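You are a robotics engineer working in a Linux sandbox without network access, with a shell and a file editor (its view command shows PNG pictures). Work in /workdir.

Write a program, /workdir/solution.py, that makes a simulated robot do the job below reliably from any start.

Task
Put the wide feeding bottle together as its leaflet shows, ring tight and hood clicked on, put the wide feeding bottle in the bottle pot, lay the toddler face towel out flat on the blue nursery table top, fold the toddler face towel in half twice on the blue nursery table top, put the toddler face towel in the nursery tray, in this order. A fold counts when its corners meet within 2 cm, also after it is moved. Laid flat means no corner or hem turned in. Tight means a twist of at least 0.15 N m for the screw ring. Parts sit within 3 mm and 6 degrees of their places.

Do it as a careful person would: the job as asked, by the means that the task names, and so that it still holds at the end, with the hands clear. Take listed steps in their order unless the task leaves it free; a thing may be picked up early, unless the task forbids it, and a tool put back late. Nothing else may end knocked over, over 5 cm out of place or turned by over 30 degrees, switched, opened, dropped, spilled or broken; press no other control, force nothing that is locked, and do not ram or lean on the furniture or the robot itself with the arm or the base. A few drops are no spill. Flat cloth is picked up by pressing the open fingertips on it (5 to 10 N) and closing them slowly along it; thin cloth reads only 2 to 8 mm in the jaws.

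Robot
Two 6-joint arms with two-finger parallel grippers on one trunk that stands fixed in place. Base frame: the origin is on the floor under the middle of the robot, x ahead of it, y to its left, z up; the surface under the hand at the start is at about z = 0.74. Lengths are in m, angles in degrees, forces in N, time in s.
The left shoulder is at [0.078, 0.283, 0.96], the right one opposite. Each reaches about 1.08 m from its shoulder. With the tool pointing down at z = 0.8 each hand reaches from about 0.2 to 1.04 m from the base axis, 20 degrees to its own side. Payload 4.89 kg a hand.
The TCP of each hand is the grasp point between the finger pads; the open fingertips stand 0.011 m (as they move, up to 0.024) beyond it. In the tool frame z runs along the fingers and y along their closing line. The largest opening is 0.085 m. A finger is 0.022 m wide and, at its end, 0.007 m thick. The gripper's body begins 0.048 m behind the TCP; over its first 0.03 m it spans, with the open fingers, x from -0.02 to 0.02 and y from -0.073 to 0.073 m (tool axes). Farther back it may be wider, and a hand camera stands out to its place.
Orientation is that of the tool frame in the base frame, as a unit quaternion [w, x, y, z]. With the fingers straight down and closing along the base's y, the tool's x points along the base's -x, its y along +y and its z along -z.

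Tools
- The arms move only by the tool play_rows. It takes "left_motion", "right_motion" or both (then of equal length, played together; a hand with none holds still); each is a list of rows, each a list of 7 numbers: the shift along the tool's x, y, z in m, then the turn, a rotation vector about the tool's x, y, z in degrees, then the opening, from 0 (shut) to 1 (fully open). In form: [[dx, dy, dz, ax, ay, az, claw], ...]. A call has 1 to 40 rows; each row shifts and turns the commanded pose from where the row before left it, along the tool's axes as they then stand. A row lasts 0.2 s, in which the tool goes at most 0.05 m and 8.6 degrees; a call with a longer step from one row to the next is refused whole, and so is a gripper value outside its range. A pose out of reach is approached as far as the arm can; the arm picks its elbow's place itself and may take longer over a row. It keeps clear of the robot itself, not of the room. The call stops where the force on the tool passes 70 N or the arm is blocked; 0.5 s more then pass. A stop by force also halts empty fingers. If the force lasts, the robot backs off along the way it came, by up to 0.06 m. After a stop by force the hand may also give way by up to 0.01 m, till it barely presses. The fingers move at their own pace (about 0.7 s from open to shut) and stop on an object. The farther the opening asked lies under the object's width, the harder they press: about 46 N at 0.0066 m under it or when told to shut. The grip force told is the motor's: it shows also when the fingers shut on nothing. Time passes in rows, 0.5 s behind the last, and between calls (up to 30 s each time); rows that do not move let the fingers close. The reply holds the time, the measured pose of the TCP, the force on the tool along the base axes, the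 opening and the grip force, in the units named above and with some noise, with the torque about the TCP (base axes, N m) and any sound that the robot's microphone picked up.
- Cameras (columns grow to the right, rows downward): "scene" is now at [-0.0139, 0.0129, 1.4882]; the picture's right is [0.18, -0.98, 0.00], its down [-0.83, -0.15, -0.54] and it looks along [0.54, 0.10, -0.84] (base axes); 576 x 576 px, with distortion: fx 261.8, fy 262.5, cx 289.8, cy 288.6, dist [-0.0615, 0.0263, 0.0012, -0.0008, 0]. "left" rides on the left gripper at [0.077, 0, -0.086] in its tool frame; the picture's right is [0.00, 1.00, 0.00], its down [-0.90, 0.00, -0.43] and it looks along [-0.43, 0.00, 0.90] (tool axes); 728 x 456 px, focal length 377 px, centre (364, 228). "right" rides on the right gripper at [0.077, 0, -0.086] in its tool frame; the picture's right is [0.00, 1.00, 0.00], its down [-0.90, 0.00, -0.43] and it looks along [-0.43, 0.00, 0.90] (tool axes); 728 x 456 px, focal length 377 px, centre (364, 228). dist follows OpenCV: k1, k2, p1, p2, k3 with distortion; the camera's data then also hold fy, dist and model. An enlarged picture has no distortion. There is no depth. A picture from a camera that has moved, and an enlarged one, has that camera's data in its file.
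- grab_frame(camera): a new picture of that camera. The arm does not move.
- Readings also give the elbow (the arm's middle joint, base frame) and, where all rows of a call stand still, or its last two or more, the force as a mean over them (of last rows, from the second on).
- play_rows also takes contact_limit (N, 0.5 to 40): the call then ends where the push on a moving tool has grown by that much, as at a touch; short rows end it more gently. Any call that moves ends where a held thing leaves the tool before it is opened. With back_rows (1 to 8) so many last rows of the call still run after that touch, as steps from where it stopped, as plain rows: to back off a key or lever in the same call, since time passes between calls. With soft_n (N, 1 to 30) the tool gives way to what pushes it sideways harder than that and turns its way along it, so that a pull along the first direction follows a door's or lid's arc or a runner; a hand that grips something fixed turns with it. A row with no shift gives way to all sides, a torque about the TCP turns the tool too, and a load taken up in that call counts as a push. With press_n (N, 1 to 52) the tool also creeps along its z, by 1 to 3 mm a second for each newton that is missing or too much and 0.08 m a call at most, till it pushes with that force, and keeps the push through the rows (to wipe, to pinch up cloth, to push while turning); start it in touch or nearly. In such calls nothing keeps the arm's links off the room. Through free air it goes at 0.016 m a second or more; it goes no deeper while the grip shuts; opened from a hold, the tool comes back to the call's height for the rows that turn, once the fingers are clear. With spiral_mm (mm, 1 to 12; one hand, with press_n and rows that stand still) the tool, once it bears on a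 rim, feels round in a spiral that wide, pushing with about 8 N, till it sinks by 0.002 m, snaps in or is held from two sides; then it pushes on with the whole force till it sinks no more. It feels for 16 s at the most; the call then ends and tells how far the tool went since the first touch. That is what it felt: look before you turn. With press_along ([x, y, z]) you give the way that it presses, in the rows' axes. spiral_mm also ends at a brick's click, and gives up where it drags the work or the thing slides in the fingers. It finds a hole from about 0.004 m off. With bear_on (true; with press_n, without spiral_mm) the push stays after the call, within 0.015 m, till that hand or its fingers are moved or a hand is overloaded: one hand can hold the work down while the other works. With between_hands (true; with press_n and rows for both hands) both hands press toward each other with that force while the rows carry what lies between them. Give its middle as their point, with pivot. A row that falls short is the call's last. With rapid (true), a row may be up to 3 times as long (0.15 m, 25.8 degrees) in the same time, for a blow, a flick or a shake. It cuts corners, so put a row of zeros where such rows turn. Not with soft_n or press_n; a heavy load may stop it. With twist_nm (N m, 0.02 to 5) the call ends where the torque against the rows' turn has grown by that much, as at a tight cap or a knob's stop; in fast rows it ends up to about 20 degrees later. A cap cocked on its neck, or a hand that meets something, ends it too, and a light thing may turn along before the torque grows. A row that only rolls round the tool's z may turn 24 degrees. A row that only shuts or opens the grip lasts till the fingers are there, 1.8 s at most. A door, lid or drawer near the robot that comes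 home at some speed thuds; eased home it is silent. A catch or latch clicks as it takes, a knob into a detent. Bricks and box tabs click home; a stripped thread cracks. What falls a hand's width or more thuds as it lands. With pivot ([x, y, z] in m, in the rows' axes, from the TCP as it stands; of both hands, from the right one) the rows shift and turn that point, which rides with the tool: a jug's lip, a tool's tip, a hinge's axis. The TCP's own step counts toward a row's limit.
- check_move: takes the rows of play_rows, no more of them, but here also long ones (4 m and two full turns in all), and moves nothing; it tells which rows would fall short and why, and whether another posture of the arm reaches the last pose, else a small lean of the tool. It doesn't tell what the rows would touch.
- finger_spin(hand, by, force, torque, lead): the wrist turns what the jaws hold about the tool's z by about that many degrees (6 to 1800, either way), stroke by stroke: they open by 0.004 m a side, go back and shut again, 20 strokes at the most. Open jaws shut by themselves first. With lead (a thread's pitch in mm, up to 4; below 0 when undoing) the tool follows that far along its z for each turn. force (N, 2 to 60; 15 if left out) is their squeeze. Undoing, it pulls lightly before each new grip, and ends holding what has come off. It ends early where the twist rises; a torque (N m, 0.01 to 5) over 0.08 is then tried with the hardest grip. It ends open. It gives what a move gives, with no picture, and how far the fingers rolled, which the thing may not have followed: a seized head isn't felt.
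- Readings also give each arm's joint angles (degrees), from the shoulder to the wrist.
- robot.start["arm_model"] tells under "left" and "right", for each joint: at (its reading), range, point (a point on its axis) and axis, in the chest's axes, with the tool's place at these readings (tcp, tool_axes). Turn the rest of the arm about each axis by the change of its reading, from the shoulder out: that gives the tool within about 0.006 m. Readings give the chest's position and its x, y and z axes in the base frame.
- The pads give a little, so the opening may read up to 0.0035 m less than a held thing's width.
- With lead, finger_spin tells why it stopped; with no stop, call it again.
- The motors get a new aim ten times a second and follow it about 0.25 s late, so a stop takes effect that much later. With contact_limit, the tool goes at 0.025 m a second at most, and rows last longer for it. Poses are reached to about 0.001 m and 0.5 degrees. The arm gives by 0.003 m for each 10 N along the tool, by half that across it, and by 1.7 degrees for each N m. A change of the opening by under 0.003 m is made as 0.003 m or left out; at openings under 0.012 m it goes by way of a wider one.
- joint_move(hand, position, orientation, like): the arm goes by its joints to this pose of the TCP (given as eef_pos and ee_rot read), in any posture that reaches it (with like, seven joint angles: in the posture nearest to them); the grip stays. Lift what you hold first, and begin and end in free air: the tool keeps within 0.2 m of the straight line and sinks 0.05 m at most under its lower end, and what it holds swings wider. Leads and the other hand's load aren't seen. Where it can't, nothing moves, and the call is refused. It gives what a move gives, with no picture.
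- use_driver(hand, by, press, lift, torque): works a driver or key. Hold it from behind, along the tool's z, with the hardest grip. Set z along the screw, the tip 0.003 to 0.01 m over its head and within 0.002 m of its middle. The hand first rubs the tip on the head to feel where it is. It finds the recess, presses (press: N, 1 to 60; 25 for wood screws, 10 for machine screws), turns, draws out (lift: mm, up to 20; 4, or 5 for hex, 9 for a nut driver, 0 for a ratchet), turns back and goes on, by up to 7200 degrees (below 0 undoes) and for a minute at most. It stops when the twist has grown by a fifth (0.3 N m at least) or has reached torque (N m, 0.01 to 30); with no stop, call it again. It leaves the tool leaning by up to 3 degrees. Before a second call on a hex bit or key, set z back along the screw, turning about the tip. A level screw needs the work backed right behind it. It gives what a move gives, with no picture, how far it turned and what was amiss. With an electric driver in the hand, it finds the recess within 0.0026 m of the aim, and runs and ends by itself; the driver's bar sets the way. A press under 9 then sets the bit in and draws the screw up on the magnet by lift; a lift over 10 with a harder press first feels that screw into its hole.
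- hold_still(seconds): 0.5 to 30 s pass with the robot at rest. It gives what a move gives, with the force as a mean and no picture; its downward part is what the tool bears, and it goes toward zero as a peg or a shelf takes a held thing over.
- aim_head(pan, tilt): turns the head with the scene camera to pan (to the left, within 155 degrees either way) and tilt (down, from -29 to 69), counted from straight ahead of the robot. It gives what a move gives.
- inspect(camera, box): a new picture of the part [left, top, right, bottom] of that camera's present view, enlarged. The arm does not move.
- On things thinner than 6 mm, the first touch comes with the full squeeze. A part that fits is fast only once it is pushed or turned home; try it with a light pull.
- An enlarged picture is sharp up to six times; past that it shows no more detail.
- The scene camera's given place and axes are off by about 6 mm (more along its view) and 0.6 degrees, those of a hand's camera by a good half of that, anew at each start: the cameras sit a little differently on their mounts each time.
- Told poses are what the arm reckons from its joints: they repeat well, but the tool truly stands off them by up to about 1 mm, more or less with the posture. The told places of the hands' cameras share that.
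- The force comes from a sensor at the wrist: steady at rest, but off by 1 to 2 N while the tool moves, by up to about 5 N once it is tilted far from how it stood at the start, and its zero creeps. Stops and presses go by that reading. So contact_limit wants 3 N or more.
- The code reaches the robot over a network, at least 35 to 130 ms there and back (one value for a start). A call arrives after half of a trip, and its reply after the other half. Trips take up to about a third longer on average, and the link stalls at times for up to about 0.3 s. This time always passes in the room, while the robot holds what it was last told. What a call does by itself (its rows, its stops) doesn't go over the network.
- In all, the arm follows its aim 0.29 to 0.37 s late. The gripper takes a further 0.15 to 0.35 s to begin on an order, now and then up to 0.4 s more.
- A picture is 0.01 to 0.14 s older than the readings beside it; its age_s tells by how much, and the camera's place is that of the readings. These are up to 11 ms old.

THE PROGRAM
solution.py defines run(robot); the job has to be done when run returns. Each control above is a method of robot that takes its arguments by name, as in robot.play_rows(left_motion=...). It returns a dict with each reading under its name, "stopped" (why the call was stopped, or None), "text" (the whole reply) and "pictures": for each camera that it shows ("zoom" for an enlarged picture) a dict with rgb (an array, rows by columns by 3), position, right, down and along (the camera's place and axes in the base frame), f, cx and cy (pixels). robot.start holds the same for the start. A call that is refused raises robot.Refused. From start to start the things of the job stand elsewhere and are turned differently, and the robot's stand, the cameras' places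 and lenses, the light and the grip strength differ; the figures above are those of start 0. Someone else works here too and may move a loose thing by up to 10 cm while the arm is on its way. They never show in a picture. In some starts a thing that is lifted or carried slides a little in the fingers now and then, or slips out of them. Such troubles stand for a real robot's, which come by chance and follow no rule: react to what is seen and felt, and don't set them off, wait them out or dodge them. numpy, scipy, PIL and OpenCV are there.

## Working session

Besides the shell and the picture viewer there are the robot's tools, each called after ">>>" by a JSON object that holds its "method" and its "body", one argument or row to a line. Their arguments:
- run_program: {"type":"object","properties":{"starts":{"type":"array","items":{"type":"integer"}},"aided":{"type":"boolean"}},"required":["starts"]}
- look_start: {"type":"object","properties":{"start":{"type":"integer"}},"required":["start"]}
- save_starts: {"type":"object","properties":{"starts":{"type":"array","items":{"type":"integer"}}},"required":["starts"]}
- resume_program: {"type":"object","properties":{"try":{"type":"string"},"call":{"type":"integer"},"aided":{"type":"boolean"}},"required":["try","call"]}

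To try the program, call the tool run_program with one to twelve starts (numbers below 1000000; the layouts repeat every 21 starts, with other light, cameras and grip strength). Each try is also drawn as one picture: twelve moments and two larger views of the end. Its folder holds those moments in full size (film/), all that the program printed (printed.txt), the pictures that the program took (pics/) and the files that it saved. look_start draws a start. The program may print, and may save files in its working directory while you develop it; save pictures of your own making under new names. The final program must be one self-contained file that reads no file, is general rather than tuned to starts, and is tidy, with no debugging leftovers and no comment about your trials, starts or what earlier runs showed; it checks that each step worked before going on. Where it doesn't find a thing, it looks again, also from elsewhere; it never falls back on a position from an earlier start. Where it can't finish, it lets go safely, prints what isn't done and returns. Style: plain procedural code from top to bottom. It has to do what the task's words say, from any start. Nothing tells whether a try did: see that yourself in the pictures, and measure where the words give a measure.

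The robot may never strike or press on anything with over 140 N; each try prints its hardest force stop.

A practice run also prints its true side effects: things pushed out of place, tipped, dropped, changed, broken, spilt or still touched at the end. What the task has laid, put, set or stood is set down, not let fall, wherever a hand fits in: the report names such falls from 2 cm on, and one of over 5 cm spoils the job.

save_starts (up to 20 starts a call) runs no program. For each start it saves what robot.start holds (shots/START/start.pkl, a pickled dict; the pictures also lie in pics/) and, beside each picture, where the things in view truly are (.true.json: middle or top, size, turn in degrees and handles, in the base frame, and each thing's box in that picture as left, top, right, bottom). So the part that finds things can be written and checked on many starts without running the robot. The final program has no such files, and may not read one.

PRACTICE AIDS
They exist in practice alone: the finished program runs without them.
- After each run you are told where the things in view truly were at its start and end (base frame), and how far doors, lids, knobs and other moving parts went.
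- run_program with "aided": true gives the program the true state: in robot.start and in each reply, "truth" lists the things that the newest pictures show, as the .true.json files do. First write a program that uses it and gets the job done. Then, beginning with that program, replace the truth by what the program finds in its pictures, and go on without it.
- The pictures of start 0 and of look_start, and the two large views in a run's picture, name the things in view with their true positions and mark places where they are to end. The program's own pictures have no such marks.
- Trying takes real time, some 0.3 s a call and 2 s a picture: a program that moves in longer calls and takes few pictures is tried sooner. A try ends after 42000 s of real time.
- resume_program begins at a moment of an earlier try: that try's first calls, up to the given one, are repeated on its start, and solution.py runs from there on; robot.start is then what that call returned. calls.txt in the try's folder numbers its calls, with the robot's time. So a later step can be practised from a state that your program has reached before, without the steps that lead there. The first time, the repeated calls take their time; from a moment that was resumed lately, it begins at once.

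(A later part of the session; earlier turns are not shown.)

```bash
cd /workdir && cat dev/s5a_cloth.py dev/s5b_towel.py
```

```text
# ---------------------------------------------------------------- the towel in pictures

def across(vector):
    return np.array([-vector[1], vector[0]])


def bearing(vector):
    return np.degrees(np.arctan2(vector[1], vector[0]))


def towel_outline(view):
    """Points 2 mm apart, anticlockwise round the largest patch of the towel's colour in a view, and its area."""
    outlines = cv2.findContours(view['cloth'], cv2.RETR_EXTERNAL, cv2.CHAIN_APPROX_NONE)[0]
    points = max(outlines, key=cv2.contourArea, default=np.zeros((1, 1, 2)))[:, 0, ::-1] * view['cell'] + view['corner']
    area = cv2.contourArea(points.astype(np.float32), oriented=True)
    if abs(area) < 0.001:
        return None, 0.0
    points = gaussian_filter1d(points[::1 if area > 0 else -1], 1.2, axis=0, mode='wrap')
    along = np.cumsum(np.linalg.norm(points - np.roll(points, 1, 0), axis=1))
    marks = np.arange(0, along[-1], 0.002)
    return np.stack([np.interp(marks, along, part, period=along[-1]) for part in points.T], 1), abs(area)


def corners_of(outline):
    """The pointed places of an outline, each with its two edges, their angle and the outline's points close by."""
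    ahead, behind = np.roll(outline, -10, 0) - outline, np.roll(outline, 10, 0) - outline
    angles = np.degrees(np.arctan2(*ahead.T) - np.arctan2(*behind.T)) % 360
    corners = []
    for at in np.flatnonzero((angles < 140) & (angles == minimum_filter1d(angles, 19, mode='wrap'))):
        sides = [outline[(at + way * np.arange(2, 16)) % len(outline)] for way in (1, -1)]
        edges = np.array([unit(side[-4:].mean(0) - side[:4].mean(0)) for side in sides])
        corners.append({'tip': outline[at], 'edges': edges, 'rim': np.concatenate([[outline[at]], *sides]),
                        'angle': np.degrees(np.arccos(np.clip(edges[0] @ edges[1], -1, 1)))})
    return corners


def corner_near(outline, place, within):
    corners = [] if outline is None else corners_of(outline)
    corners = [corner for corner in corners if np.linalg.norm(corner['tip'] - place) < within]
    return min(corners, key=lambda corner: np.linalg.norm(corner['tip'] - place), default=None)


def look_at_towel(robot, z=CLOTH):
    """The towel's outline and area as the head camera sees them with the hands aside."""
    outline = towel_outline(survey(robot))[0]
    if outline is None:
        raise GiveUp('the towel is not to be seen')
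    middle = (outline.min(0) + outline.max(0)) / 2
    half = np.ptp(outline, axis=0).max() / 2 + 0.06
    outline, area = towel_outline(plan_view(enlarged(robot, middle, half), middle, half + 0.06, 0.001, z))
    if outline is None:
        raise GiveUp('the towel is not to be seen')
    return outline, area


def top_layer(view, seeds):
    """The view with only the topmost layer as its cloth: what lies even with the seeds, up to the nearest edges."""
    light = cv2.GaussianBlur(view['light'], (0, 0), 0.8)
    even = view['cloth'] * (np.hypot(*np.gradient(light)) < 0.035)
    patches = cv2.connectedComponents(cv2.erode(even, None), connectivity=4)[1]
    top = np.bincount(sample(view, patches, seeds).ravel(), minlength=2)[1:].argmax() + 1
    return dict(view, cloth=cv2.dilate((patches == top).astype(np.uint8), None, iterations=3))


def corner_below(robot, hand, expected):
    """The corner that a hand's camera sees at about the expected place, or None."""
    return corner_near(towel_outline(hand_view(robot, hand, expected, 0.14, CLOTH))[0], expected, 0.04)


def long_hems(outline, within):
    """The pairs of square corners, left and right, that a straight hem joins which has the towel's length to within
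    that much; the nearest first."""
    corners = [corner for corner in corners_of(outline) if abs(corner['angle'] - 90) < 22]
    hems = []
    for left, right in product(corners, corners):
        hem = right['tip'] - left['tip']
        straight = min((left['edges'] @ unit(hem)).max(), (right['edges'] @ -unit(hem)).max()) > 0.92
        if straight and unit(hem)[1] < -0.75 and abs(np.linalg.norm(hem) - TOWEL[1]) < within:
            hems.append((left, right))
    return sorted(hems, key=lambda pair: pair[0]['tip'][0] + pair[1]['tip'][0])


def outermost(corner, way):
    """The tip of the oblong, with a side along that way, that takes in all the layers at a corner."""
    axes = np.array([way, across(way)])
    axes *= -np.sign(axes @ corner['edges'].sum(0))[:, None]
    return (corner['rim'] @ axes.T).max(0) @ axes


def box_of(outline):
    """The four corners of the smallest oblong round an outline: near left, near right, far left, far right."""
    points = cv2.boxPoints(cv2.minAreaRect(outline.astype(np.float32))).astype(float)
    left, right = np.split(points[np.argsort(-points[:, 1])], 2)
    return np.stack([left[np.argsort(left[:, 0])], right[np.argsort(right[:, 0])]], 1).reshape(4, 2)


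def lowest_tip(pictures, spots, bite=0.018):
    """The place, a bite higher, at which to pinch the lowest tip of the towel that hangs over the given spots, by what
    shows as cloth in all the pictures. None if nothing does."""
    masks = [np.pad(towel_coloured(smoothed(picture))[1:-1, 1:-1], 1) for picture in pictures]

    def cloth_at(z):
        inside = spots
        for picture, mask in zip(pictures, masks):
            column, row = np.clip(pixels(picture, inside, z), 0, np.array(mask.shape[::-1]) - 1).round().astype(int).T
            inside = inside[mask[row, column] > 0]
        return inside

    for z in np.arange(HIGH - 0.46, HIGH - 0.06, 0.003):
        tip = cloth_at(z)
        if len(tip) > 2:
            over = cloth_at(z + bite)
            over = over[np.linalg.norm(over - tip[len(tip) // 2], axis=1) < 0.04]
            if len(over) > 4:
                return np.r_[over.mean(0), z + bite]
    return None


# ---------------------------------------------------------------- pinching cloth

def spot_grip(spot, yaw):
    """A pinch that closes on a spot from both sides."""
    return {'start': spot, 'end': spot, 'yaw': yaw, 'lean': 0.0, 'gap': PINCH_GAP}


def edge_grip(point, inward, yaw, lean=0.0, flap=FLAP, gap=PINCH_GAP):
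    """A pinch of an edge at a point: one finger pins the cloth a flap's length in, and the other, which the lean
    brings lower, sweeps up to it."""
    return {'start': point + inward * (flap - gap / 2), 'end': point + inward * (flap - 0.003), 'yaw': yaw, 'gap': gap,
            'lean': lean * np.sign(inward @ heading(yaw + 90))}


def corner_grip(corner, toward, lean):
    """A pinch of a corner, on the hem that leads toward a point."""
    which = np.argmax(corner['edges'] @ (toward - corner['tip']))
    hem = corner['edges'][which]
    inset = INSET + max(0.0, FLAP * (corner['edges'][1 - which] @ hem))
    return edge_grip(corner['tip'] + inset * hem, across(hem) * (1 - 2 * which), bearing(hem), lean)


def can_grip(hand, grip):
    """Tells if a hand can make a pinch, and sets its yaw to one that the wrist can take."""
    grip['yaw'] = (grip['yaw'] + 90 * SIDE[hand] + 180) % 360 - 180 - 90 * SIDE[hand]
    if grip['yaw'] * SIDE[hand] > 60 or abs(grip['yaw'] - bearing(grip['start'] - SHOULDER[hand])) > 168:
        grip.update(yaw=grip['yaw'] - 180 * np.sign(grip['yaw']), lean=-grip['lean'])
    return (0.3 < reach(hand, grip['start']) < 0.88 and inside_table(grip['start']) > 0.008
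            and room_at(grip['start'], TABLE + 0.028, grip['yaw'], grip['gap']) > 0.001)


def hem_grips(tips, inward):
    """Pinches, by hand, at both ends of the hem between a left and a right corner, and whether both can be made."""
    hem = unit(tips[1] - tips[0])
    grips = {hand: edge_grip(tip + INSET * SIDE[hand] * hem, inward, bearing(SIDE[hand] * hem))
             for hand, tip in zip(HANDS, tips)}
    return grips, all([can_grip(hand, grip) for hand, grip in grips.items()])


def can_fold(tips):
    """Tells if the towel lies flat between four corners, where the hands can get at all of them."""
    near, far = tips.reshape(2, 2, 2)
    way = unit((near - far).sum(0))
    return (np.linalg.norm(near - far, axis=1).min() > TOWEL[0] - 0.024
            and hem_grips(far, way)[1] and hem_grips(near - 0.03 * way, -way)[1])


def has_cloth(hand):
    return 0.0008 < jaws(hand) < 0.035 and AIM[hand][6] < 0.001


def holders():
    return [hand for hand in HANDS if has_cloth(hand)]


def hover(robot, grips, z=0.82):
    """Brings the open hands over their pinches, from the sides where there are two."""
    park(robot, [hand for hand in HANDS if hand not in grips and not has_cloth(hand)])
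    side = 0.04 * (len(grips) - 1)
    play(robot, [{hand: to(z=max(AIM[hand][2], TRAVEL)) for hand in grips},
                 {hand: to(grip['start'] + (0, side * SIDE[hand]), 0.94, grip['yaw'], grip['gap'], step=0.09, turn=20)
                  for hand, grip in grips.items()}, {hand: to() for hand in grips}], rapid=True)
    play(robot, [{hand: to(grip['start'], TRAVEL) for hand, grip in grips.items()}, {hand: to(z=z) for hand in grips},
                 {hand: to() for hand in grips}])


def pinch(robot, grips, low):
    """Presses the open fingertips on the cloth, from a height just over it, closes them and lifts a little.
    Tells if all the hands then hold cloth."""
    if play(robot, [{hand: to(grip['start'], yaw=grip['yaw'], lean=grip['lean']) for hand, grip in grips.items()},
                    {hand: to(z=low, step=0.012) for hand in grips}]):
        return False
    for _ in range(3):
        play(robot, [{hand: to() for hand in grips}] * 6, press_n=7)
        if all(READING[hand + '_contact_force'][2] > 4 for hand in grips):
            break
    closing = [{hand: to(grip['start'] + (grip['end'] - grip['start']) * part, gap=grip['gap'] * (1 - part),
                         lean=grip['lean']) for hand, grip in grips.items()} for part in (*np.linspace(0, 1, 9), 1)]
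    play(robot, closing, press_n=7)
    play(robot, [{hand: to(z=tcp(hand)[2] + 0.012, step=0.008) for hand in grips}, {hand: to() for hand in grips}])
    return all(map(has_cloth, grips))


def let_go(robot, hands, gap=PINCH_GAP):
    """Opens the hands, draws them back along their fingers and lifts them."""
    outs = {hand: AIM[hand][:3] - 0.045 * tool_axes(AIM[hand])[:, 2] for hand in hands}
    play(robot, [{hand: to(gap=gap) for hand in hands},
                 {hand: to(out, out[2], tilt=AIM[hand][4], lean=AIM[hand][5], step=0.015) for hand, out in outs.items()},
                 {hand: to(out, max(out[2], TRAVEL)) for hand, out in outs.items()}])


def lean_toward(hand, way, degrees):
    """The lean that tips the hand's body that far along a way, and with it the flap in its jaws; less where the arm is
    already folded close."""
    degrees = np.clip(220 * (reach(hand, AIM[hand]) - 0.25), 0, degrees)
    return -degrees * np.sign(way @ heading(AIM[hand][3] + 90))


def pinch_corners(robot, corners, toward, lean=0.0):
    """Pinches a corner with each hand that has one, after a look from close by; if one fails, they let go again."""
    grips = {hand: corner_grip(corner, toward[hand], lean) for hand, corner in corners.items()}
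    if not all([can_grip(hand, grip) for hand, grip in grips.items()]):
        return False
    hover(robot, grips)
    seen = {hand: corner_below(robot, hand, corner['tip']) for hand, corner in corners.items()}
    if None not in seen.values():
        for hand, key in product(corners, ('start', 'end')):
            grips[hand][key] = grips[hand][key] + seen[hand]['tip'] - corners[hand]['tip']
        if pinch(robot, grips, TABLE + 0.044):
            return True
    let_go(robot, corners)
    return False


def pinch_middle(robot, outline, turn):
    """Pinches the towel well inside its outline, however it lies."""
    if any(gap_to(name, outline.mean(0)) < 0.02 for name in ('basket', 'tray') if name in PLACE):
        outline = look_at_towel(robot, TABLE + 0.035)[0]
    spots = grid(outline.mean(0), 0.1, 0.01).reshape(-1, 2)
    depths = np.array([cv2.pointPolygonTest(outline.astype(np.float32), tuple(spot), True) for spot in spots])
    for name in PLACE:
        depths = np.minimum(depths, np.abs(gap_to(name, spots)) - (0.06 if name in ('pot', 'leaflet') else 0.02))
    spot = spots[depths.argmax()]
    hand = min(HANDS, key=lambda one: reach(one, spot))
    yaws = np.roll([0, -90, -45], turn) * SIDE[hand]
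    grip = spot_grip(spot, max(yaws, key=lambda yaw: min(room_at(spot, 0.78, yaw, PINCH_GAP, ['basket']), 0.01)))
    hover(robot, {hand: grip}, 0.86)
    view = hand_view(robot, hand, spot, 0.1, TABLE + 0.02)
    if sample(view, view['cloth'], grid(spot, 0.016, 0.004)).mean() > 0.5:
        go(robot, hand, to(z=0.78, step=0.005), contact_limit=5)
        if pinch(robot, {hand: grip}, AIM[hand][2]):
            return
    let_go(robot, [hand])


# ---------------------------------------------------------------- spreading the towel

def towel_place():
    """The middle and yaw of the roomiest place for the flat towel, its long side across, and how long a run-up there
    is to its near side. At worst it reaches over the rim of the basket or the tray."""
    box = np.array([(-1, 1), (-1, -1), (1, -1), (1, 1)]) * TOWEL / 2
    sides = np.concatenate([np.linspace(box[at - 1], box[at], 6)[1:] for at in range(4)])
    middles = grid(SCENE['middle'], 0.168, 0.008).reshape(-1, 2)
    best = (-9.0,)
    for yaw in range(-20, 21, 5):
        points, corners = middles[:, None] + turned(sides, yaw), middles[:, None] + turned(box, yaw)
        firm = [inside_table(corners).min(1) + 0.005,
                0.9 - np.maximum(reach('left', corners[:, 3]), reach('right', corners[:, 2])),
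                np.minimum(reach('left', corners[:, 0]), reach('right', corners[:, 1])) - 0.29]
        firm += [gap_to(name, points[:, 14:]).min(1) - 0.025 * (name == 'leaflet') for name in PLACE]
        run_up = np.minimum((corners[:, :2, 0].min(1) - 0.28) / heading(yaw)[0], 0.1)
        if 'pot' in PLACE:
            offset = turned(PLACE['pot'][:2] - middles, -yaw)
            beyond = np.abs(offset) - box[3]
            firm += [np.linalg.norm(np.maximum(beyond, 0), axis=1) + np.minimum(beyond.max(1), 0) - 0.04,
                     gap_to('pot', corners).min(1) - 0.1]
            in_front = (offset[:, 0] < 0) & (beyond[:, 1] < 0.045)
            run_up = np.where(in_front, np.minimum(run_up, beyond[:, 0] - 0.045), run_up)
        rooms = np.minimum(firm + [gap_to(name, points).min(1) for name in PLACE], 0.06)
        score = rooms.min(0) + 0.3 * rooms.mean(0) + 3 * np.minimum(firm, 0).sum(0) + 0.25 * np.minimum(run_up, 0.07)
        at = np.argmax(score - 0.02 * np.linalg.norm(middles - SCENE['middle'], axis=1))
        if score[at] - 2e-4 * abs(yaw) > best[0]:
            best = (score[at] - 2e-4 * abs(yaw), middles[at], yaw, run_up[at])
    return best[1:]


def hanging_line(holder):
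    return np.array([0.58, 0.07 * SIDE[holder]])


def holding_high(hand):
    return to(hanging_line(hand), HIGH, -50 * SIDE[hand], tilt=-30, step=0.045)


def from_the_side(hand, xy, z, yaw, short=0.0, **rest):
    """An end for a hand that points nearly level, from its own side, and stays that far short of a place."""
    return to(xy[:2] - short * heading(-yaw * SIDE[hand]), z, -yaw * SIDE[hand], tilt=-80, **rest)


def take_lowest_tip(robot, holder, taker, missed, bite):
    """The free hand sees how far the towel hangs down, looks at its lowest tip from three sides with the camera level
    with it, and pinches it. Tells if it has it; if not, the place is added to those missed, which it leaves out."""
    line = hanging_line(holder)

    def look(z, yaw):
        end = from_the_side(taker, line, z, yaw, 0.17, gap=FULLY_OPEN, step=0.07, turn=16)
        go(robot, taker, end, to(), rapid=True)
        return hand_picture(robot, taker)

    tip = lowest_tip([look(1.12, 52)], line + np.outer(np.arange(-0.12, 0.12, 0.002), heading(90 - 52 * SIDE[taker])))
    level = HIGH - 0.1 if tip is None else tip[2] + 0.045
    spots = grid(line, 0.12, 0.003).reshape(-1, 2)
    for place in missed[-2:]:
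        spots = spots[np.linalg.norm(spots - place, axis=1) > 0.02]
    tip = lowest_tip([look(level, yaw) for yaw in (15, 33, 52)], spots, bite)
    if tip is None:
        return False
    z = max(tip[2], HIGH - 0.42)
    go(robot, taker, from_the_side(taker, tip, z, 52, 0.09), from_the_side(taker, tip, z, 52, step=0.025), to(),
       to(gap=0))
    if has_cloth(taker):
        return True
    missed.append(tip[:2])
    go(robot, taker, to(gap=FULLY_OPEN), from_the_side(taker, tip, z, 52, 0.12))
    return False


def change_hands(robot, holder, taker, length):
    """The two hands that hold the towel change places, the upper for the lower, and the one that was up lets go. With
    only a short length between them, it lets go when they are side by side."""
    line = hanging_line(taker)
    play(robot, [{hand: to((line[0], SIDE[hand] * np.clip(0.42 * length, 0.055, 0.11)), HIGH - length / 2, -50 * SIDE[hand],
                           tilt=-55, step=0.045) for hand in HANDS}])
    if length > 0.22:
        play(robot, [{taker: holding_high(taker), holder: from_the_side(holder, line, HIGH - 0.9 * length, 50, 0.025)}])
    go(robot, holder, to(gap=FULLY_OPEN), from_the_side(holder, AIM[holder], AIM[holder][2], 52, 0.14, step=0.035))
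    go(robot, taker, holding_high(taker))


def take_diagonal(robot):
    """Hands the towel from hand to hand by its lowest tip, till the two hold opposite corners, both freshly taken.
    Tells if they do."""
    holder, = holders()
    taker = HANDS[holder == 'left']
    go(robot, taker, to(gap=FULLY_OPEN))
    park(robot, [taker])
    go(robot, holder, to(z=max(AIM[holder][2], 1.0), step=0.035),
       to(hanging_line(holder) + (0, 0.08 * SIDE[holder]), 1.25, -50 * SIDE[holder], tilt=-15), holding_high(holder))
    missed, fresh = [], False
    for bite in (0.018, 0.018, 0.009, 0.009, 0.009, 0.018):
        if not has_cloth(holder):
            break
        if take_lowest_tip(robot, holder, taker, missed, bite):
            length = np.linalg.norm(tcp(holder) - tcp(taker))
            if length > 0.32 and fresh:
                return True
            change_hands(robot, holder, taker, length)
            holder, taker, missed, fresh = taker, holder, [], True
    go(robot, taker, to(hanging_line(taker) + (-0.1, 0.25 * SIDE[taker]), 1.12, tilt=-30))
    park(robot, [taker])
    middle = towel_place()[0]
    go(robot, holder, to(middle - 0.08, HANG), to(z=1.02, step=0.03), to(middle + 0.08, 0.8, step=0.03))
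    let_go(robot, [holder])
    return False


def held_line(middle, yaw, width, z, lean=0, **pace):
    """Ends for both hands side by side about a place, no higher than the arms reach there."""
    spots = {hand: middle + SIDE[hand] * width / 2 * heading(yaw + 90) for hand in HANDS}
    z = min([z] + [0.95 + 2 * max(0.875 - reach(hand, spot), 0) for hand, spot in spots.items()])
    return {hand: to(spot, z, yaw - 90 * SIDE[hand], lean=-lean * SIDE[hand], **pace) for hand, spot in spots.items()}


def draw_taut(robot, width):
    """Hangs the towel between the hands, at first that far apart, and draws it taut. Gives how far apart they then
    are, or 0 if one has lost it."""
    middle = towel_place()[0]
    play(robot, [held_line(middle, 0, width, HANG, step=0.04), {hand: to() for hand in HANDS}])
    if len(holders()) == 2:
        play(robot, [held_line(middle, 0, 0.44, HANG, step=0.004)], contact_limit=3)
    return np.linalg.norm(tcp('left') - tcp('right')) * (len(holders()) == 2)


def draw_out(robot, width, way):
    """Draws the towel that hangs between the hands out over its place. The way has, for each leg, how far beyond the
    place's near side the hands are, their height and their lean."""
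    middle, yaw, run_up = towel_place()
    way = [(TOWEL[0] / 2, HANG, 0), (-run_up, HANG, 0), *[(-run_up, way[0][1], 0)] * 3, *way[1:]]
    play(robot, [held_line(middle + (part - TOWEL[0] / 2) * heading(yaw), yaw, width, z, lean, step=0.03)
                 for part, z, lean in way] + [{hand: to() for hand in HANDS}])
    return heading(yaw)


def take_long_hem(robot):
    """Lays the towel, held by opposite corners, down as a triangle. Its two other corners then lie side by side, each a
    long hem away from the farther hand; the hand on the side of the one that stands out more lets go and pinches it."""
    taut = draw_taut(robot, np.linalg.norm(tcp('left') - tcp('right')) - 0.02)
    if not taut:
        return
    forward = draw_out(robot, taut - 0.03, [(0, TABLE + 0.25, 0), (0.06, TABLE + 0.17, 0), (0.2, TABLE + 0.08, 0)])
    middle = (tcp('left') + tcp('right'))[:2] / 2
    picture = enlarged(robot, middle - 0.13 * forward, 0.18)
    outline = towel_outline(plan_view(picture, middle - 0.1 * forward, 0.2, 0.001, CLOTH))[0]
    corner = None if outline is None else corner_near(outline, outline[np.argmin(outline @ forward)], 0.02)
    hand, other = HANDS[::-1] if corner and (corner['tip'] - middle) @ across(forward) < 0 else HANDS
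    let_go(robot, [hand])
    for _ in range(2 if corner else 0):
        if pinch_corners(robot, {hand: corner}, {hand: tcp(other)[:2]}):
            break


def see_saw(robot, upper, width):
    """Raises one of the two hands that hold the towel high over the other, so that what is draped over the hem between
    them falls off it."""
    lower = HANDS[upper == 'left']
    middle = (towel_place()[0] + hanging_line(upper)) / 2
    aside = np.array([0, 0.075 * SIDE[upper]])
    rise = np.sqrt(max(width ** 2 - 0.15 ** 2, 0))
    play(robot, [{upper: to(middle + aside, 0.98 + rise, -90 * SIDE[upper], step=0.04),
                  lower: to(middle - aside, 0.98, -90 * SIDE[lower], tilt=-25, step=0.04)}, {upper: to()}, {upper: to()}])
    play(robot, [{hand: to(AIM[hand][:2] + (jog, 0), tilt=AIM[hand][4], step=0.1) for hand in HANDS}
                 for jog in (-0.05, 0.03, -0.05, 0, 0, 0)], rapid=True)


def hangs_open(robot):
    """Tells if the towel hangs between the hands as an open sheet, about as far down as its short side is long."""
    picture = corrected(robot.grab_frame(camera='scene')['pictures']['scene'])
    cloth, line = towel_coloured(smoothed(picture)), np.linspace(tcp('left'), tcp('right'), 21)[2:-2]
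    at = np.array([pixels(picture, line[:, :2], line[:, 2:] - down) for down in (0.17, 0.29)]).round().astype(int)
    within, beyond = cloth[at[..., 1].clip(0, len(cloth) - 1), at[..., 0].clip(0, len(cloth) - 1)].mean(1)
    return within > 0.85 and beyond < 0.5


def lay_flat(robot):
    """Lifts the towel by the two pinched corners, shakes it open if need be and lays it out. If it does not hang open
    from a long hem, one hand lets go."""
    between = tcp('left')[:2] - tcp('right')[:2]
    halfway = (tcp('left')[:2] - between / 2 + towel_place()[0]) / 2
    width = max(np.linalg.norm(between) - 0.015, HANDS_APART)
    play(robot, [{hand: to(z=0.96, step=0.035) for hand in HANDS},
                 held_line(halfway, bearing(-across(between)) / 2, width, 1.09, step=0.04)])
    for attempt in range(2):
        taut = draw_taut(robot, width)
        if not taut:
            return
        if (attempt or taut > TOWEL[1] - 0.06) and taut < TOWEL[1] + 0.005 and hangs_open(robot):
            landing = TOWEL[0] - LANDS
            draw_out(robot, taut - 0.005, [(0, TABLE + TOWEL[0], 0), (0.055, TABLE + TOWEL[0] - 0.055, 0),
                                           (landing - 0.025, TABLE + 0.05, 20), (landing, TABLE + 0.04, 20)])
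            return let_go(robot, HANDS, 0.05)
        width = max(taut - 0.03, HANDS_APART + 0.02)
        if not attempt:
            play(robot, [held_line(towel_place()[0], 0, width, HANG)])
            shake(robot)
    let_go(robot, [max(HANDS, key=jaws)])


def take_up(robot, outline, turn):
    """Takes hold of a towel that does not lie flat with one hand: by its nearest corner, or else in the middle. A fold
    that is held by both its layers does not fall open, so it turns these aside like pages till it has a single one."""
    for page in range(3 * (turn % 4 < 3)):
        corners = [corner for corner in corners_of(outline) if 50 < corner['angle'] < 130]
        if not corners:
            break
        corner = min(corners, key=lambda one: one['tip'].sum())
        hand = min(HANDS, key=lambda one: reach(one, corner['tip']))
        if not pinch_corners(robot, {hand: corner}, {hand: corner['tip'] + (0, 1)}, -3):
            break
        if jaws(hand) < 0.0048 or page == 2:
            return
        go(robot, hand, *[to(AIM[hand][:2] + (0, aside), TABLE + over, step=0.03)
                          for aside, over in ((0.07, 0.14), (0.16, 0.15), (0.24, 0.09))])
        let_go(robot, [hand])
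        outline = look_at_towel(robot)[0]
    pinch_middle(robot, outline, turn)


def spread_towel(robot, anew):
    """Opens the towel in the air and lays it out, till it lies flat with its long side across. Where only a corner or
    a hem is amiss, it lays it once more by a hem that is in order. Gives the corners, in the order of box_of."""
    touch_ups = 0
    for turn in range(20):
        if READING['time'] > PATIENCE:
            break
        if not holders():
            outline, area = look_at_towel(robot)
            hems = long_hems(outline, 0.028)
            tips = np.array([corner['tip'] for hem in hems for corner in hem])
            if len(hems) == 2 and (turn or not anew) and can_fold(tips):
                return tips
            if area > 0.7 * np.prod(TOWEL):
                hems += long_hems(outline, 0.07)
            if hems and area > 0.57 * np.prod(TOWEL) and touch_ups < 4:
                left, right = hems[touch_ups // 2 % len(hems)]
                touch_ups += 1
                pinch_corners(robot, {'left': left, 'right': right}, {'left': right['tip'], 'right': left['tip']})
            else:
                touch_ups = 0
                take_up(robot, outline, turn)
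        if len(holders()) == 1 and take_diagonal(robot):
            take_long_hem(robot)
        if len(holders()) == 2:
            lay_flat(robot)
    raise GiveUp('the towel does not lie flat')
```

```bash
cd /workdir && cat dev/s5c_fold.py; echo ------; cat dev/dbg.py; echo ------; cat dev/x5.py; echo -----; cat dev/b.sh; echo ----; cat dev/x9.py | head -80
```

```text
# ---------------------------------------------------------------- folding the towel

def fold_gauge(robot, hand, way, inset):
    """Measures an unfinished fold from the hand that holds it about that far in from the side hem. Gives the corner
    that it heads for and how far behind the hand the crease lies, or None if the corner isn't there."""
    view = hand_view(robot, hand, half=0.18, z=CLOTH)
    points, outward = grid((0, 0), 0.18, 0.001)[view['cloth'] > 0], -heading(AIM[hand][3])
    points = points[points @ outward < np.linalg.norm(inset) + 0.035]
    if np.sum(points @ way > 0.025) < 200:
        return None
    side = np.sort(points[points @ way > 0.025] @ outward)[-30]
    band = np.sort(points[np.abs(points @ outward - side + 0.018) < 0.018] @ way)
    return tcp(hand)[:2] + band[-10] * way + side * outward, -band[10]


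def swing_over(robot, stays, insets, way, length, low, still_to_go):
    """Folds the pinched hem over, in an arc flat enough to leave the rest where it lies, down to the height low. Each
    hand keeps its inset to the side of the corner that stays, and goes the last bit by sight: still_to_go tells how
    far, from the hand and its distances to that corner and to the crease. Gives where those corners lie, or None if it went amiss."""
    starts, high = {hand: tcp(hand)[:2] for hand in stays}, low + 0.15 * length - 0.01
    ends = {hand: stays[hand] + insets[hand] - (0.04 + 0.14 * length) * way for hand in stays}
    play(robot, [{hand: to(start + part * (ends[hand] - start), z, step=0.018) for hand, start in starts.items()}
                 for part, z in ((0.15, low + 0.01), (0.45, high), (0.65, high), (1, low), (1, low))])
    for _ in range(6):
        seen = {hand: fold_gauge(robot, hand, way, insets[hand]) for hand in stays}
        if None in seen.values() or not all(map(has_cloth, stays)):
            return None
        stays = {hand: corner for hand, (corner, _) in seen.items()}
        offs = {hand: stays[hand] + insets[hand] - tcp(hand)[:2] for hand in stays}
        aheads = {hand: still_to_go(hand, offs[hand] @ way, crease) for hand, (_, crease) in seen.items()}
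        held_back = min(0, *aheads.values()) / 2
        shifts = {hand: way * np.clip(min(aheads[hand] + held_back, off @ way - 0.03), 0, 0.018)
                  + across(way) * (off @ across(way)) for hand, off in offs.items()}
        longest = max(map(np.linalg.norm, shifts.values()))
        if longest > 0.06:
            return None
        play(robot, [{hand: to(AIM[hand][:2] + shift, step=0.008) for hand, shift in shifts.items()},
                     {hand: to() for hand in stays}])
        if longest < 0.004:
            break
    return stays


def stacked_corners(robot, hand, place, way, layers):
    """Looks at the corners that lie stacked at a place. Gives the topmost one and the two that stand out most, from
    that place: along the way, and toward the side of the hand's camera."""
    axes = np.array([way, across(way) * np.sign(across(way) @ -heading(AIM[hand][3]))])
    view = hand_view(robot, hand, place, 0.12, TABLE + 0.005 * layers)
    spots = grid((-0.01, -0.01), 0.045, 0.001)
    top, every = (spots[sample(view, seen['cloth'], place + spots @ axes) > 0]
                  for seen in (top_layer(view, place + grid((-0.048, -0.048), 0.012, 0.002) @ axes), view))
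    if min(len(top), len(every)) < 200:
        return -0.06 * np.eye(3, 2)
    return np.array([top[np.argmax(top.sum(1))], *every[np.argmax(every @ heading([20, 70]).T, axis=0)]])


def spread_of(corners):
    return np.linalg.norm(corners - corners[:, None], axis=-1).max()


def folded_box(robot, depth, width, layers):
    """The corners, in the order of box_of, if the towel lies as a tidy oblong of about that size; else None."""
    outline, area = look_at_towel(robot, CLOTH + 0.0025 * layers)
    box = box_of(outline)
    sides = np.linalg.norm(box[[2, 1]] - box[0], axis=1)
    return box if np.abs(sides - 0.008 - (depth, width)).max() < 0.025 and area > 0.83 * sides.prod() else None


def stroke_out(robot, corners, way):
    """Strokes a hem that has rolled back out toward the corners under it, with a hand close to each."""
    ends = {hand: corner + 0.035 * heading(AIM[hand][3]) for hand, corner in corners.items()}
    play(robot, [{hand: to(end - back * way, z, gap=0.015, step=step) for hand, end in ends.items()}
                 for back, z, step in ((0.105, 0.83, 0.04), (0.105, TABLE + 0.046, 0.015), (0.01, TABLE + 0.046, 0.015),
                                       (0.0, 0.82, 0.015), (0.02, TRAVEL, 0.04))])
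    play(robot, [{hand: to(gap=0.075) for hand in ends}])


def fold_lengthwise(robot, tips):
    """Folds the flat towel with both hands, its far hem onto the near one, till the crease lies halfway. The upper
    layer is put down a little to the right, since the second fold will push its left end out. Gives, for the left end
    and the right, how far the upper corner will then lie off the lower one (to the right, to the front), or None."""
    stays, moves = tips.reshape(2, 2, 2)
    hem, way = unit(stays[1] - stays[0]), unit((stays - moves).sum(0))
    hover(robot, hem_grips(moves, way)[0])
    seen = [corner_below(robot, hand, tip) for hand, tip in zip(HANDS, moves)]
    if None in seen:
        return None
    lower = None
    grips = hem_grips(np.array([outermost(corner, way) for corner in seen]), way)[0]
    if pinch(robot, grips, TABLE + 0.033) and max(map(jaws, HANDS)) < 0.0055:
        insets = {hand: ((INSET - 0.003) * SIDE[hand] + PUSHED_OUT / 2 + 0.002) * hem for hand in HANDS}
        lower = swing_over(robot, dict(zip(HANDS, stays)), insets, way, TOWEL[0], TABLE + 0.061,
                           lambda hand, corner, crease: 1.6 * (corner + crease - TO_CREASE[hand]))
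        play(robot, [{hand: to(AIM[hand][:2] + 0.008 * way, lean=lean_toward(hand, way, 25)) for hand in HANDS},
                     {hand: to(z=TABLE + 0.043, step=0.01) for hand in HANDS}])
    let_go(robot, HANDS, 0.075)
    if not lower:
        return None
    for stroked in (False, True):
        left, right = (stacked_corners(robot, hand, lower[hand], way, 2)[:, ::-1] for hand in HANDS)
        if stroked or min(left[0, 1], right[0, 1]) > -0.028:
            break
        stroke_out(robot, lower, way)
    under = left[2] if left[2, 0] > left[0, 0] + 0.006 else 0
    return np.array([left[0] - under + (PUSHED_OUT, 0), right[0]])


def fold_across(robot, offsets):
    """Folds the left end of the strip onto its right end, with one hand that takes both layers. Gives how far apart
    the four corners then lie, from what shows of them and the offsets that the first fold left."""
    for attempt in range(4):
        box = folded_box(robot, TOWEL[0] / 2, TOWEL[1], 2)
        if box is None:
            break
        tips, creases = box.reshape(2, 2, 2)
        way, inset = unit(tips[1] - tips[0]), 0.45 * (creases - tips).mean(0)
        hand = 'left' if reach('left', tips[1] + inset) < max(0.85, reach('right', tips[0] + inset)) else 'right'
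        grip = edge_grip(tips[0] + inset, way, bearing(inset), 6 + attempt, 0.05, 0.07)
        can_grip(hand, grip)
        hover(robot, {hand: grip}, 0.83)
        seen = corner_below(robot, hand, tips[0])
        if seen is None:
            continue
        for key in ('start', 'end'):
            grip[key] = grip[key] + outermost(seen, way) - tips[0]
        if pinch(robot, {hand: grip}, TABLE + 0.036) and jaws(hand) > 0.0058:
            inset = (tcp(hand)[:2] - outermost(seen, way)) @ across(way) + np.diff(np.abs(offsets[:, 1]))[0] / 2
            lower = swing_over(robot, {hand: tips[1]}, {hand: inset * across(way)}, way, TOWEL[1], TABLE + 0.072,
                               lambda hand, corner, crease: corner - 0.060)
            go(robot, hand, to(z=TABLE + 0.052, step=0.01))
            let_go(robot, [hand])
            if not lower:
                break
            shown, bottom = stacked_corners(robot, hand, lower[hand], way, 4), -np.maximum(offsets[1], 0) - (0.004, 0)
            return spread_of(np.array([*shown, shown[0] + offsets[0], bottom, bottom + offsets[1]]))
        let_go(robot, [hand], grip['gap'])
    return np.inf


def lay_folded(robot, length, middle, yaw):
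    """Lifts the folded towel by its last fold and lays it on the tray's floor, loose ends first. The hand leans back
    as far as makes up for how the layers shift on each other in the bend. A thin pinch leaves the lowest layer more
    slack, which stays behind where it first touches, so the hand then draws the towel less far."""
    back, hang, floor, lean = heading(yaw + 90), length - 0.03, TABLE + 0.004, 18 * np.sign(AIM['right'][5])
    end = middle + back * (length / 2 - 0.046)
    start = end - back * (hang + np.interp(jaws('right'), (0.0132, 0.015), (0.009, 0.017)))
    high = TABLE + hang + 0.08
    if 'pot' in PLACE and gap_to('pot', np.linspace(AIM['right'][:2], start, 20)).min() < 0.09:
        high = TABLE + hang + height_of('bottle') + 0.03
    go(robot, 'right', to(AIM['right'][:2] - heading(AIM['right'][3] + 90) * hang / 2, TABLE + hang, step=0.015),
       to(z=high, step=0.03), to(start, high, yaw, lean=lean, step=0.03), to(), to(), to(z=floor + hang + 0.006, step=0.015),
       to(start + 0.03 * back, floor + hang - 0.019, lean=lean, step=0.015), to(end, floor + 0.046, lean=lean, step=0.015), to())
    kept = has_cloth('right')
    let_go(robot, ['right'], 0.04)
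    return kept


def grip_folded(robot):
    """Pinches all the layers at the last fold. Gives the folded towel's length, or None."""
    for _ in range(3):
        box = folded_box(robot, TOWEL[0] / 2, TOWEL[1] / 2, 4)
        if box is None:
            return None
        left, right = box[::2].mean(0), box[1::2].mean(0)
        grip = edge_grip(left, unit(right - left), bearing(across(right - left)), 10, 0.06, FULLY_OPEN)
        hover(robot, {'right': grip}, 0.83)
        if pinch(robot, {'right': grip}, TABLE + 0.04) and jaws('right') > 0.0085:
            return np.linalg.norm(right - left)
        let_go(robot, ['right'], FULLY_OPEN)
    return None


def put_in_tray(robot):
    """Lays the folded towel in the tray. Gives how far apart its corners lie there."""
    length, yaw = grip_folded(robot), (PLACE['tray'][2] + 45) % 90 - 45
    if length is None or not lay_folded(robot, length, PLACE['tray'][:2], yaw):
        return np.inf
    box = folded_box(robot, TOWEL[0] / 2 + 0.006, TOWEL[1] / 2, 6)
    if box is None or gap_to('tray', box).max() > 0.012:
        return np.inf
    way = unit(box[1] - box[0])
    travel(robot, 'right', box[1] + 0.03 * across(way), bearing(across(way)))
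    return spread_of(stacked_corners(robot, 'right', box[1], way, 5)) - 0.002


def do_towel(robot):
    """Spreads, folds and trays the towel, and starts over as soon as its corners do not meet."""
    for limit in LIMITS:
        for anew in cycle((False, False, True)):
            offsets = fold_lengthwise(robot, spread_towel(robot, anew))
            if offsets is not None:
                break
        if np.linalg.norm(offsets, axis=1).max() < limit + 0.003:
            on_table = fold_across(robot, offsets)
            in_tray = put_in_tray(robot) if on_table < limit else np.inf
            if in_tray < limit:
                return max(on_table, in_tray)
    raise GiveUp('the towel is not folded in the tray')
------


# ================= development harness =================
import pickle as _pk, time as _tm, sys as _sys, traceback as _tb
from PIL import Image as _Im
_T0=_tm.time(); CAP=10800
def log(*a):
    with open('log.txt','a') as f: f.write(' '.join(str(x) for x in a)+'\n')
def _where():
    f=_sys._getframe(2); out=[]
    while f:
        n=f.f_code.co_name
        if n not in ('go','play','run','call','_run','hand_picture','<module>','assemble_bottle','wrapped') and f.f_code.co_filename==_where.__code__.co_filename: out.append(f'{n}:{f.f_lineno}' if len(out)<1 else n)
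        f=f.f_back
    return '<'.join(out[:3])
def _r(v,k=1000): return ','.join(f'{x*k:.1f}'.rstrip('0').rstrip('.') for x in np.ravel(v))
_SHORT={'wide feeding bottle':'bottle','grip sleeve':'sleeve','air vent':'vent','amber teat':'teat','screw ring':'ring','teat hood':'hood','bottle pot':'pot'}
TRUTH={}
class _Spy:
    def __init__(s,robot): s.r=robot; s.start=robot.start; s.Refused=robot.Refused; s.n=0; s.old={}
    def __getattr__(s,name):
        def call(**k):
            if _tm.time()-_T0>CAP: raise RuntimeError('wall cap')
            w=_where(); r=getattr(s.r,name)(**k); s.n+=1
            if r.get('pictures') and name in ('grab_frame','inspect'):
                p=next(iter(r['pictures'].values())); f=f"{s.n:03d}_{k['camera'][0]}_"+'_'.join(x.split(':')[0] for x in w.split('<')[1:])
                _Im.fromarray(p['rgb']).save(f+'.jpg',quality=92); _pk.dump((p,r.get('truth'),{'AIM':dict(AIM),'PLACE':dict(PLACE),'offset':SCENE.get('offset'),'edge':SCENE.get('edge'),'shift':{h:SCENE.get(h) for h in HANDS},'R':{a:b for a,b in READING.items() if a!='pictures'}}),open(f+'.pkl','wb'))
                new=[]
                for t in r.get('truth') or []:
                    if 'centre' in t: TRUTH[t['name']]=t
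                    if t['name'] in _SHORT and 'centre' in t:
                        v=np.r_[t['centre'],t['tilt']/1000]; o=s.old.get(t['name'])
                        if o is None or np.abs(v-o).max()>0.0011: new.append(f"{_SHORT[t['name']]}({_r(v)})"); s.old[t['name']]=v
                    if 'own_corners' in t:
                        v=np.array(t['own_corners']); o=s.old.get('towel')
                        if o is None or np.abs(v-o).max()>0.0011: new.append('towel '+' '.join(f'({_r(c)})' for c in v)+f" open {t['lies_open']}"); s.old['towel']=v
                log(f'#{s.n} PIC {f}',*new)
            elif 'time' in r:
                hs=[h for h in HANDS if k.get(h+'_motion')] or list(HANDS); o={a:b for a,b in k.items() if 'motion' not in a and a!='rapid'}
                ex=[l[:70] for l in r['text'].split('\n') if l.startswith('heard')]
                st=(r['stopped'] or '').split(';')[0].replace('stopped in ','').replace('the force on the tool changed by as much as was asked','touch')
                log(f"#{s.n} {r['time']:.0f}s {w}",*[f"{h[0].upper()}({_r(r[h+'_eef_pos'])}) o{r[h+'_opening']*1000:.1f} F({_r(r[h+'_contact_force'],1)})"+(f" T({_r(r[h+'_wrist_torque'],100)})" if o else '') for h in hs],o or '',st,*ex)
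            return r
        return call
def _trace(name,fmt):
    inner=globals()[name]
    def wrapped(*a,**k):
        r=inner(*a,**k); t=fmt(r,*a,**k)
        if t: log('   ',name,t)
        return r
    globals()[name]=wrapped
_trace('find_near',lambda r,v,n,xy,*a,**k: f'{n} {r[0]:.2f} d({_r(r[1]-xy)})' if _sys._getframe(2).f_code.co_name!='glance' else '')
_trace('glance',lambda r,ro,h,w: f'{w} {r} '+' '.join(f'{n}({_r(p[:2].round(3))})' for n,p in PLACE.items() if n in ROUND))
_trace('survey',lambda r,ro: ' '.join(f'{n}({_r(p[:2].round(3))})' for n,p in PLACE.items()))
_trace('look_at_towel',lambda r,*a: f'area {r[1]:.4f} '+' '.join(f"({_r(c['tip'].round(3))}|{c['angle']:.0f})" for c in corners_of(r[0])))
_trace('corner_below',lambda r,ro,h,e,*a: 'none' if not r else f"d({_r(r['tip']-e)}) {r['angle']:.0f}")
_trace('outermost',lambda r,c,w: f"({_r(r)}) way({_r(w,100)})")
_trace('lowest_tip',lambda r,*a: 'none' if r is None else f"({_r(r.round(3))})")
_trace('fold_gauge',lambda r,ro,h,w,i: 'none' if r is None else f"{h[0]} ({_r(r[0].round(3))}) front {1000*(r[0]-tcp(h)[:2])@w:.0f} d {1000*((r[0]-tcp(h)[:2])@w+r[1]):.0f} side {1000*(r[0]-tcp(h)[:2])@-heading(AIM[h][3]):.0f}")
_trace('stacked_corners',lambda r,ro,h,p,w,n: f'{h[0]} at({_r(p.round(3))}) '+' '.join(f'({_r(c.round(3))})' for c in r))
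for _n in('fold_lengthwise','fold_across','put_in_tray'): _trace(_n,lambda r,*a: f"=> {None if r is None else _r(np.round(r,3))}")
_trace('draw_taut',lambda r,*a: f'{r:.3f}')
_trace('change_hands',lambda r,ro,h,t,l: f'length {l:.3f}')
_trace('towel_place',lambda r: f'at ({_r(r[0].round(3))}) yaw {r[1]} run {r[2]*1000:.0f}' if _sys._getframe(2).f_code.co_name=='draw_out' else '')
_trace('box_of',lambda r,o: f"{_r(np.linalg.norm(r[[2,1]]-r[0],axis=1))} fill {cv2.contourArea(o.astype(np.float32))/np.linalg.norm(r[[2,1]]-r[0],axis=1).prod():.2f}")
for _n in('way_aside','take_diagonal','pinch_corners','hangs_open','can_fold','lower_into_pot'): _trace(_n,lambda r,*a: f'=> {bool(r)}')
def shot(robot,hands=(),box=[190,150,450,410]):
    robot.inspect(camera='scene',box=box)
    for h in hands: hand_view(robot,h)
def _stages():
    global pinch,let_go,draw_taut,has_cloth
    p0,l0,d0=pinch,let_go,draw_taut
    def pinch(robot,grips,*a,**k):
        r=p0(robot,grips,*a,**k)
        if _sys._getframe(1).f_code.co_name not in('pinch_middle',): shot(robot)
        return r
    def let_go(robot,hands,*a,**k):
        if _sys._getframe(1).f_code.co_name in('fold_lengthwise','lay_folded','fold_across'): shot(robot)
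        return l0(robot,hands,*a,**k)
    global take_lowest_tip
    t0=take_lowest_tip
    def take_lowest_tip(robot,h,t,m,b):
        r=t0(robot,h,t,m,b)
        if not r: shot(robot,box=[170,0,430,260])
        return r
    def draw_taut(robot,*a):
        r=d0(robot,*a)
        if _sys._getframe(1).f_code.co_name=='lay_flat': shot(robot,box=[150,40,450,340])
        return r
_run=run
def run(robot):
    try: (globals().get('experiment') or _run)(_Spy(robot))
    except Exception: log(_tb.format_exc()); print(_tb.format_exc()[-300:])
    log('END wall',round(_tm.time()-_T0))
------
def experiment(robot):
    _stages()
    begin(robot); way=None
    try:
        assemble_bottle(robot); way=put_in_pot(robot); log('BOTTLE DONE')
    except GiveUp as e:
        log('GIVEUP',e); print('GIVEUP',e); let_go_safely(robot)
    try:
        do_towel(robot); log('TOWEL DONE')
    except GiveUp as e:
        log('GIVEUP',e); print('GIVEUP',e); let_go_safely(robot)
    if way: return_pot(robot,way)
    park(robot); shot(robot)
-----
#!/bin/bash
cd /workdir; dev/mk.sh dev/s1_head.py dev/s2_vision.py dev/s3_move.py dev/s4_bottle.py dev/s5a_cloth.py dev/s5b_towel.py dev/s5c_fold.py dev/s9_run.py "$@"
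----
def clear_parts(robot):
    tray=PLACE['tray'][:2]
    names={v:k for k,v in _SHORT.items()}
    for i,n in enumerate(['sleeve','vent','teat','ring','hood']):
        fast=dict(step=0.045 if n=='teat' else 0.13,turn=20)
        t=TRUTH.get(names[n]); c=np.array(t['centre'][:2]) if t else PLACE[n][:2]
        h='right' if reach('right',c)<0.86 else 'left'
        park(robot,[o for o in HANDS if o!=h]); z=TABLE+PARTS[n]['hold']; yaw=grip_yaws(h,n)[0]
        d=np.array([SCENE['edge'][0]+0.17+0.065*i,tray[1]-0.21 if h=='right' else PLACE['basket'][1]+0.22])
        go(robot,h,to(c,0.91,yaw,PARTS[n]['wide'],**fast),to(),to(z=z,step=0.05),to(),to(gap=0),to(z=0.92,step=0.6*fast['step']),to(d,0.92,0,**fast),to(),to(z=z+0.004,step=0.06),to(),to(gap=0.08),to(z=0.91,step=0.08),rapid=True)
        MOUNTED.append(n); PLACE.pop(n,None)
    try:
        h=close_on(robot,'bottle',False)[0]
        if h=='left':
            set_down(robot,h); close_on(robot,'bottle',False)
        ROUND['bottle']+=[(0.159,0.0125)]
        return put_in_pot(robot)
    except GiveUp as e:
        log('GIVEUP',e); MOUNTED.append('bottle'); PLACE.pop('bottle',None)
CAP=6000
def move_folded(robot,edge,flap,lean,turn,tray=False):
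    for attempt in range(2):
        box=folded_box(robot,TOWEL[0]/2,TOWEL[1]/2,4)
        if box is None: log('MOVE no box'); return False
        mids={'left':box[::2].mean(0),'right':box[1::2].mean(0),'near':box[:2].mean(0),'far':box[2:].mean(0)}
        point,other=mids[edge],mids[{'left':'right','right':'left','near':'far'}[edge]]
        inward,length=unit(other-point),np.linalg.norm(other-point)
        yaw=bearing(across(inward)*(-1 if edge=='right' else 1))
        gap=FULLY_OPEN if edge=='left' else flap+0.022
        grip=edge_grip(point,inward,yaw,10+2*attempt,flap,gap)
        if not can_grip('right',grip) or inside_table(point-0.03*inward)<0: log('MOVE no room',edge); return None
        hover(robot,{'right':grip},0.83)
        if pinch(robot,{'right':grip},TABLE+0.04) and jaws('right')>0.0112: break
        log('MOVE thin',edge,jaws('right'))
        let_go(robot,['right'],FULLY_OPEN)
    else: return None
    middle=towel_place()[0]
    if tray:
        middle=PLACE['tray'][:2]; turn=(PLACE['tray'][2]-AIM['right'][3]+45)%90-45
    log('MOVE',edge,flap,lean,round(turn),'tray' if tray else 'table','jaws',round(1000*jaws('right'),1),'inward',_r(inward,1))
    back,hang,floor=turned(-inward,turn),length-flap+0.03,TABLE+0.004*tray
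    lean*=np.sign(AIM['right'][5]); yaw=AIM['right'][3]+turn
    end=middle+back*(length/2-flap+0.014)
    start=end-back*(hang+0.011)
    high=TABLE+hang+(0.08 if tray else 0.03)
    go(robot,'right',to(AIM['right'][:2]+inward*hang/2,TABLE+hang,step=0.015),
       to(z=high,step=0.03),to(start,high,yaw,lean=lean,step=0.03),to(),to(),to(z=floor+hang+0.006,step=0.015),
       to(start+0.03*back,floor+hang-0.019,lean=lean,step=0.015),to(end,floor+0.046,lean=lean,step=0.015),to())
    shot(robot,['right'])
    let_go(robot,['right'],0.04 if edge=='left' else 0.06)
    return True
def experiment(robot):
    _stages()
    begin(robot)
    which=int(abs(robot.start['left_eef_pos'][1])*1e4)%2
    clear_parts(robot); log('CLEARED')
    a,b=('right','near')[::1-2*which]
    try:
        for anew in (False,False,True,False):
            offsets=fold_lengthwise(robot,spread_towel(robot,anew))
            if offsets is not None and np.linalg.norm(offsets,axis=1).max()<0.035: break
        fold_across(robot,offsets); log('FOLDED')
        for move in ((a,.05,15,12),(b,.05,15,-12),('left',.06,17,12),(a,.06,10,-12),(b,.06,20,0,True),('left',.06,17,0,True)):
            r=move_folded(robot,*move)
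            if r is False or r and len(move)>4: break
        park(robot); shot(robot)
    except GiveUp as e:
        log('GIVEUP',e); print('GIVEUP',e); let_go_safely(robot)
    park(robot)
```

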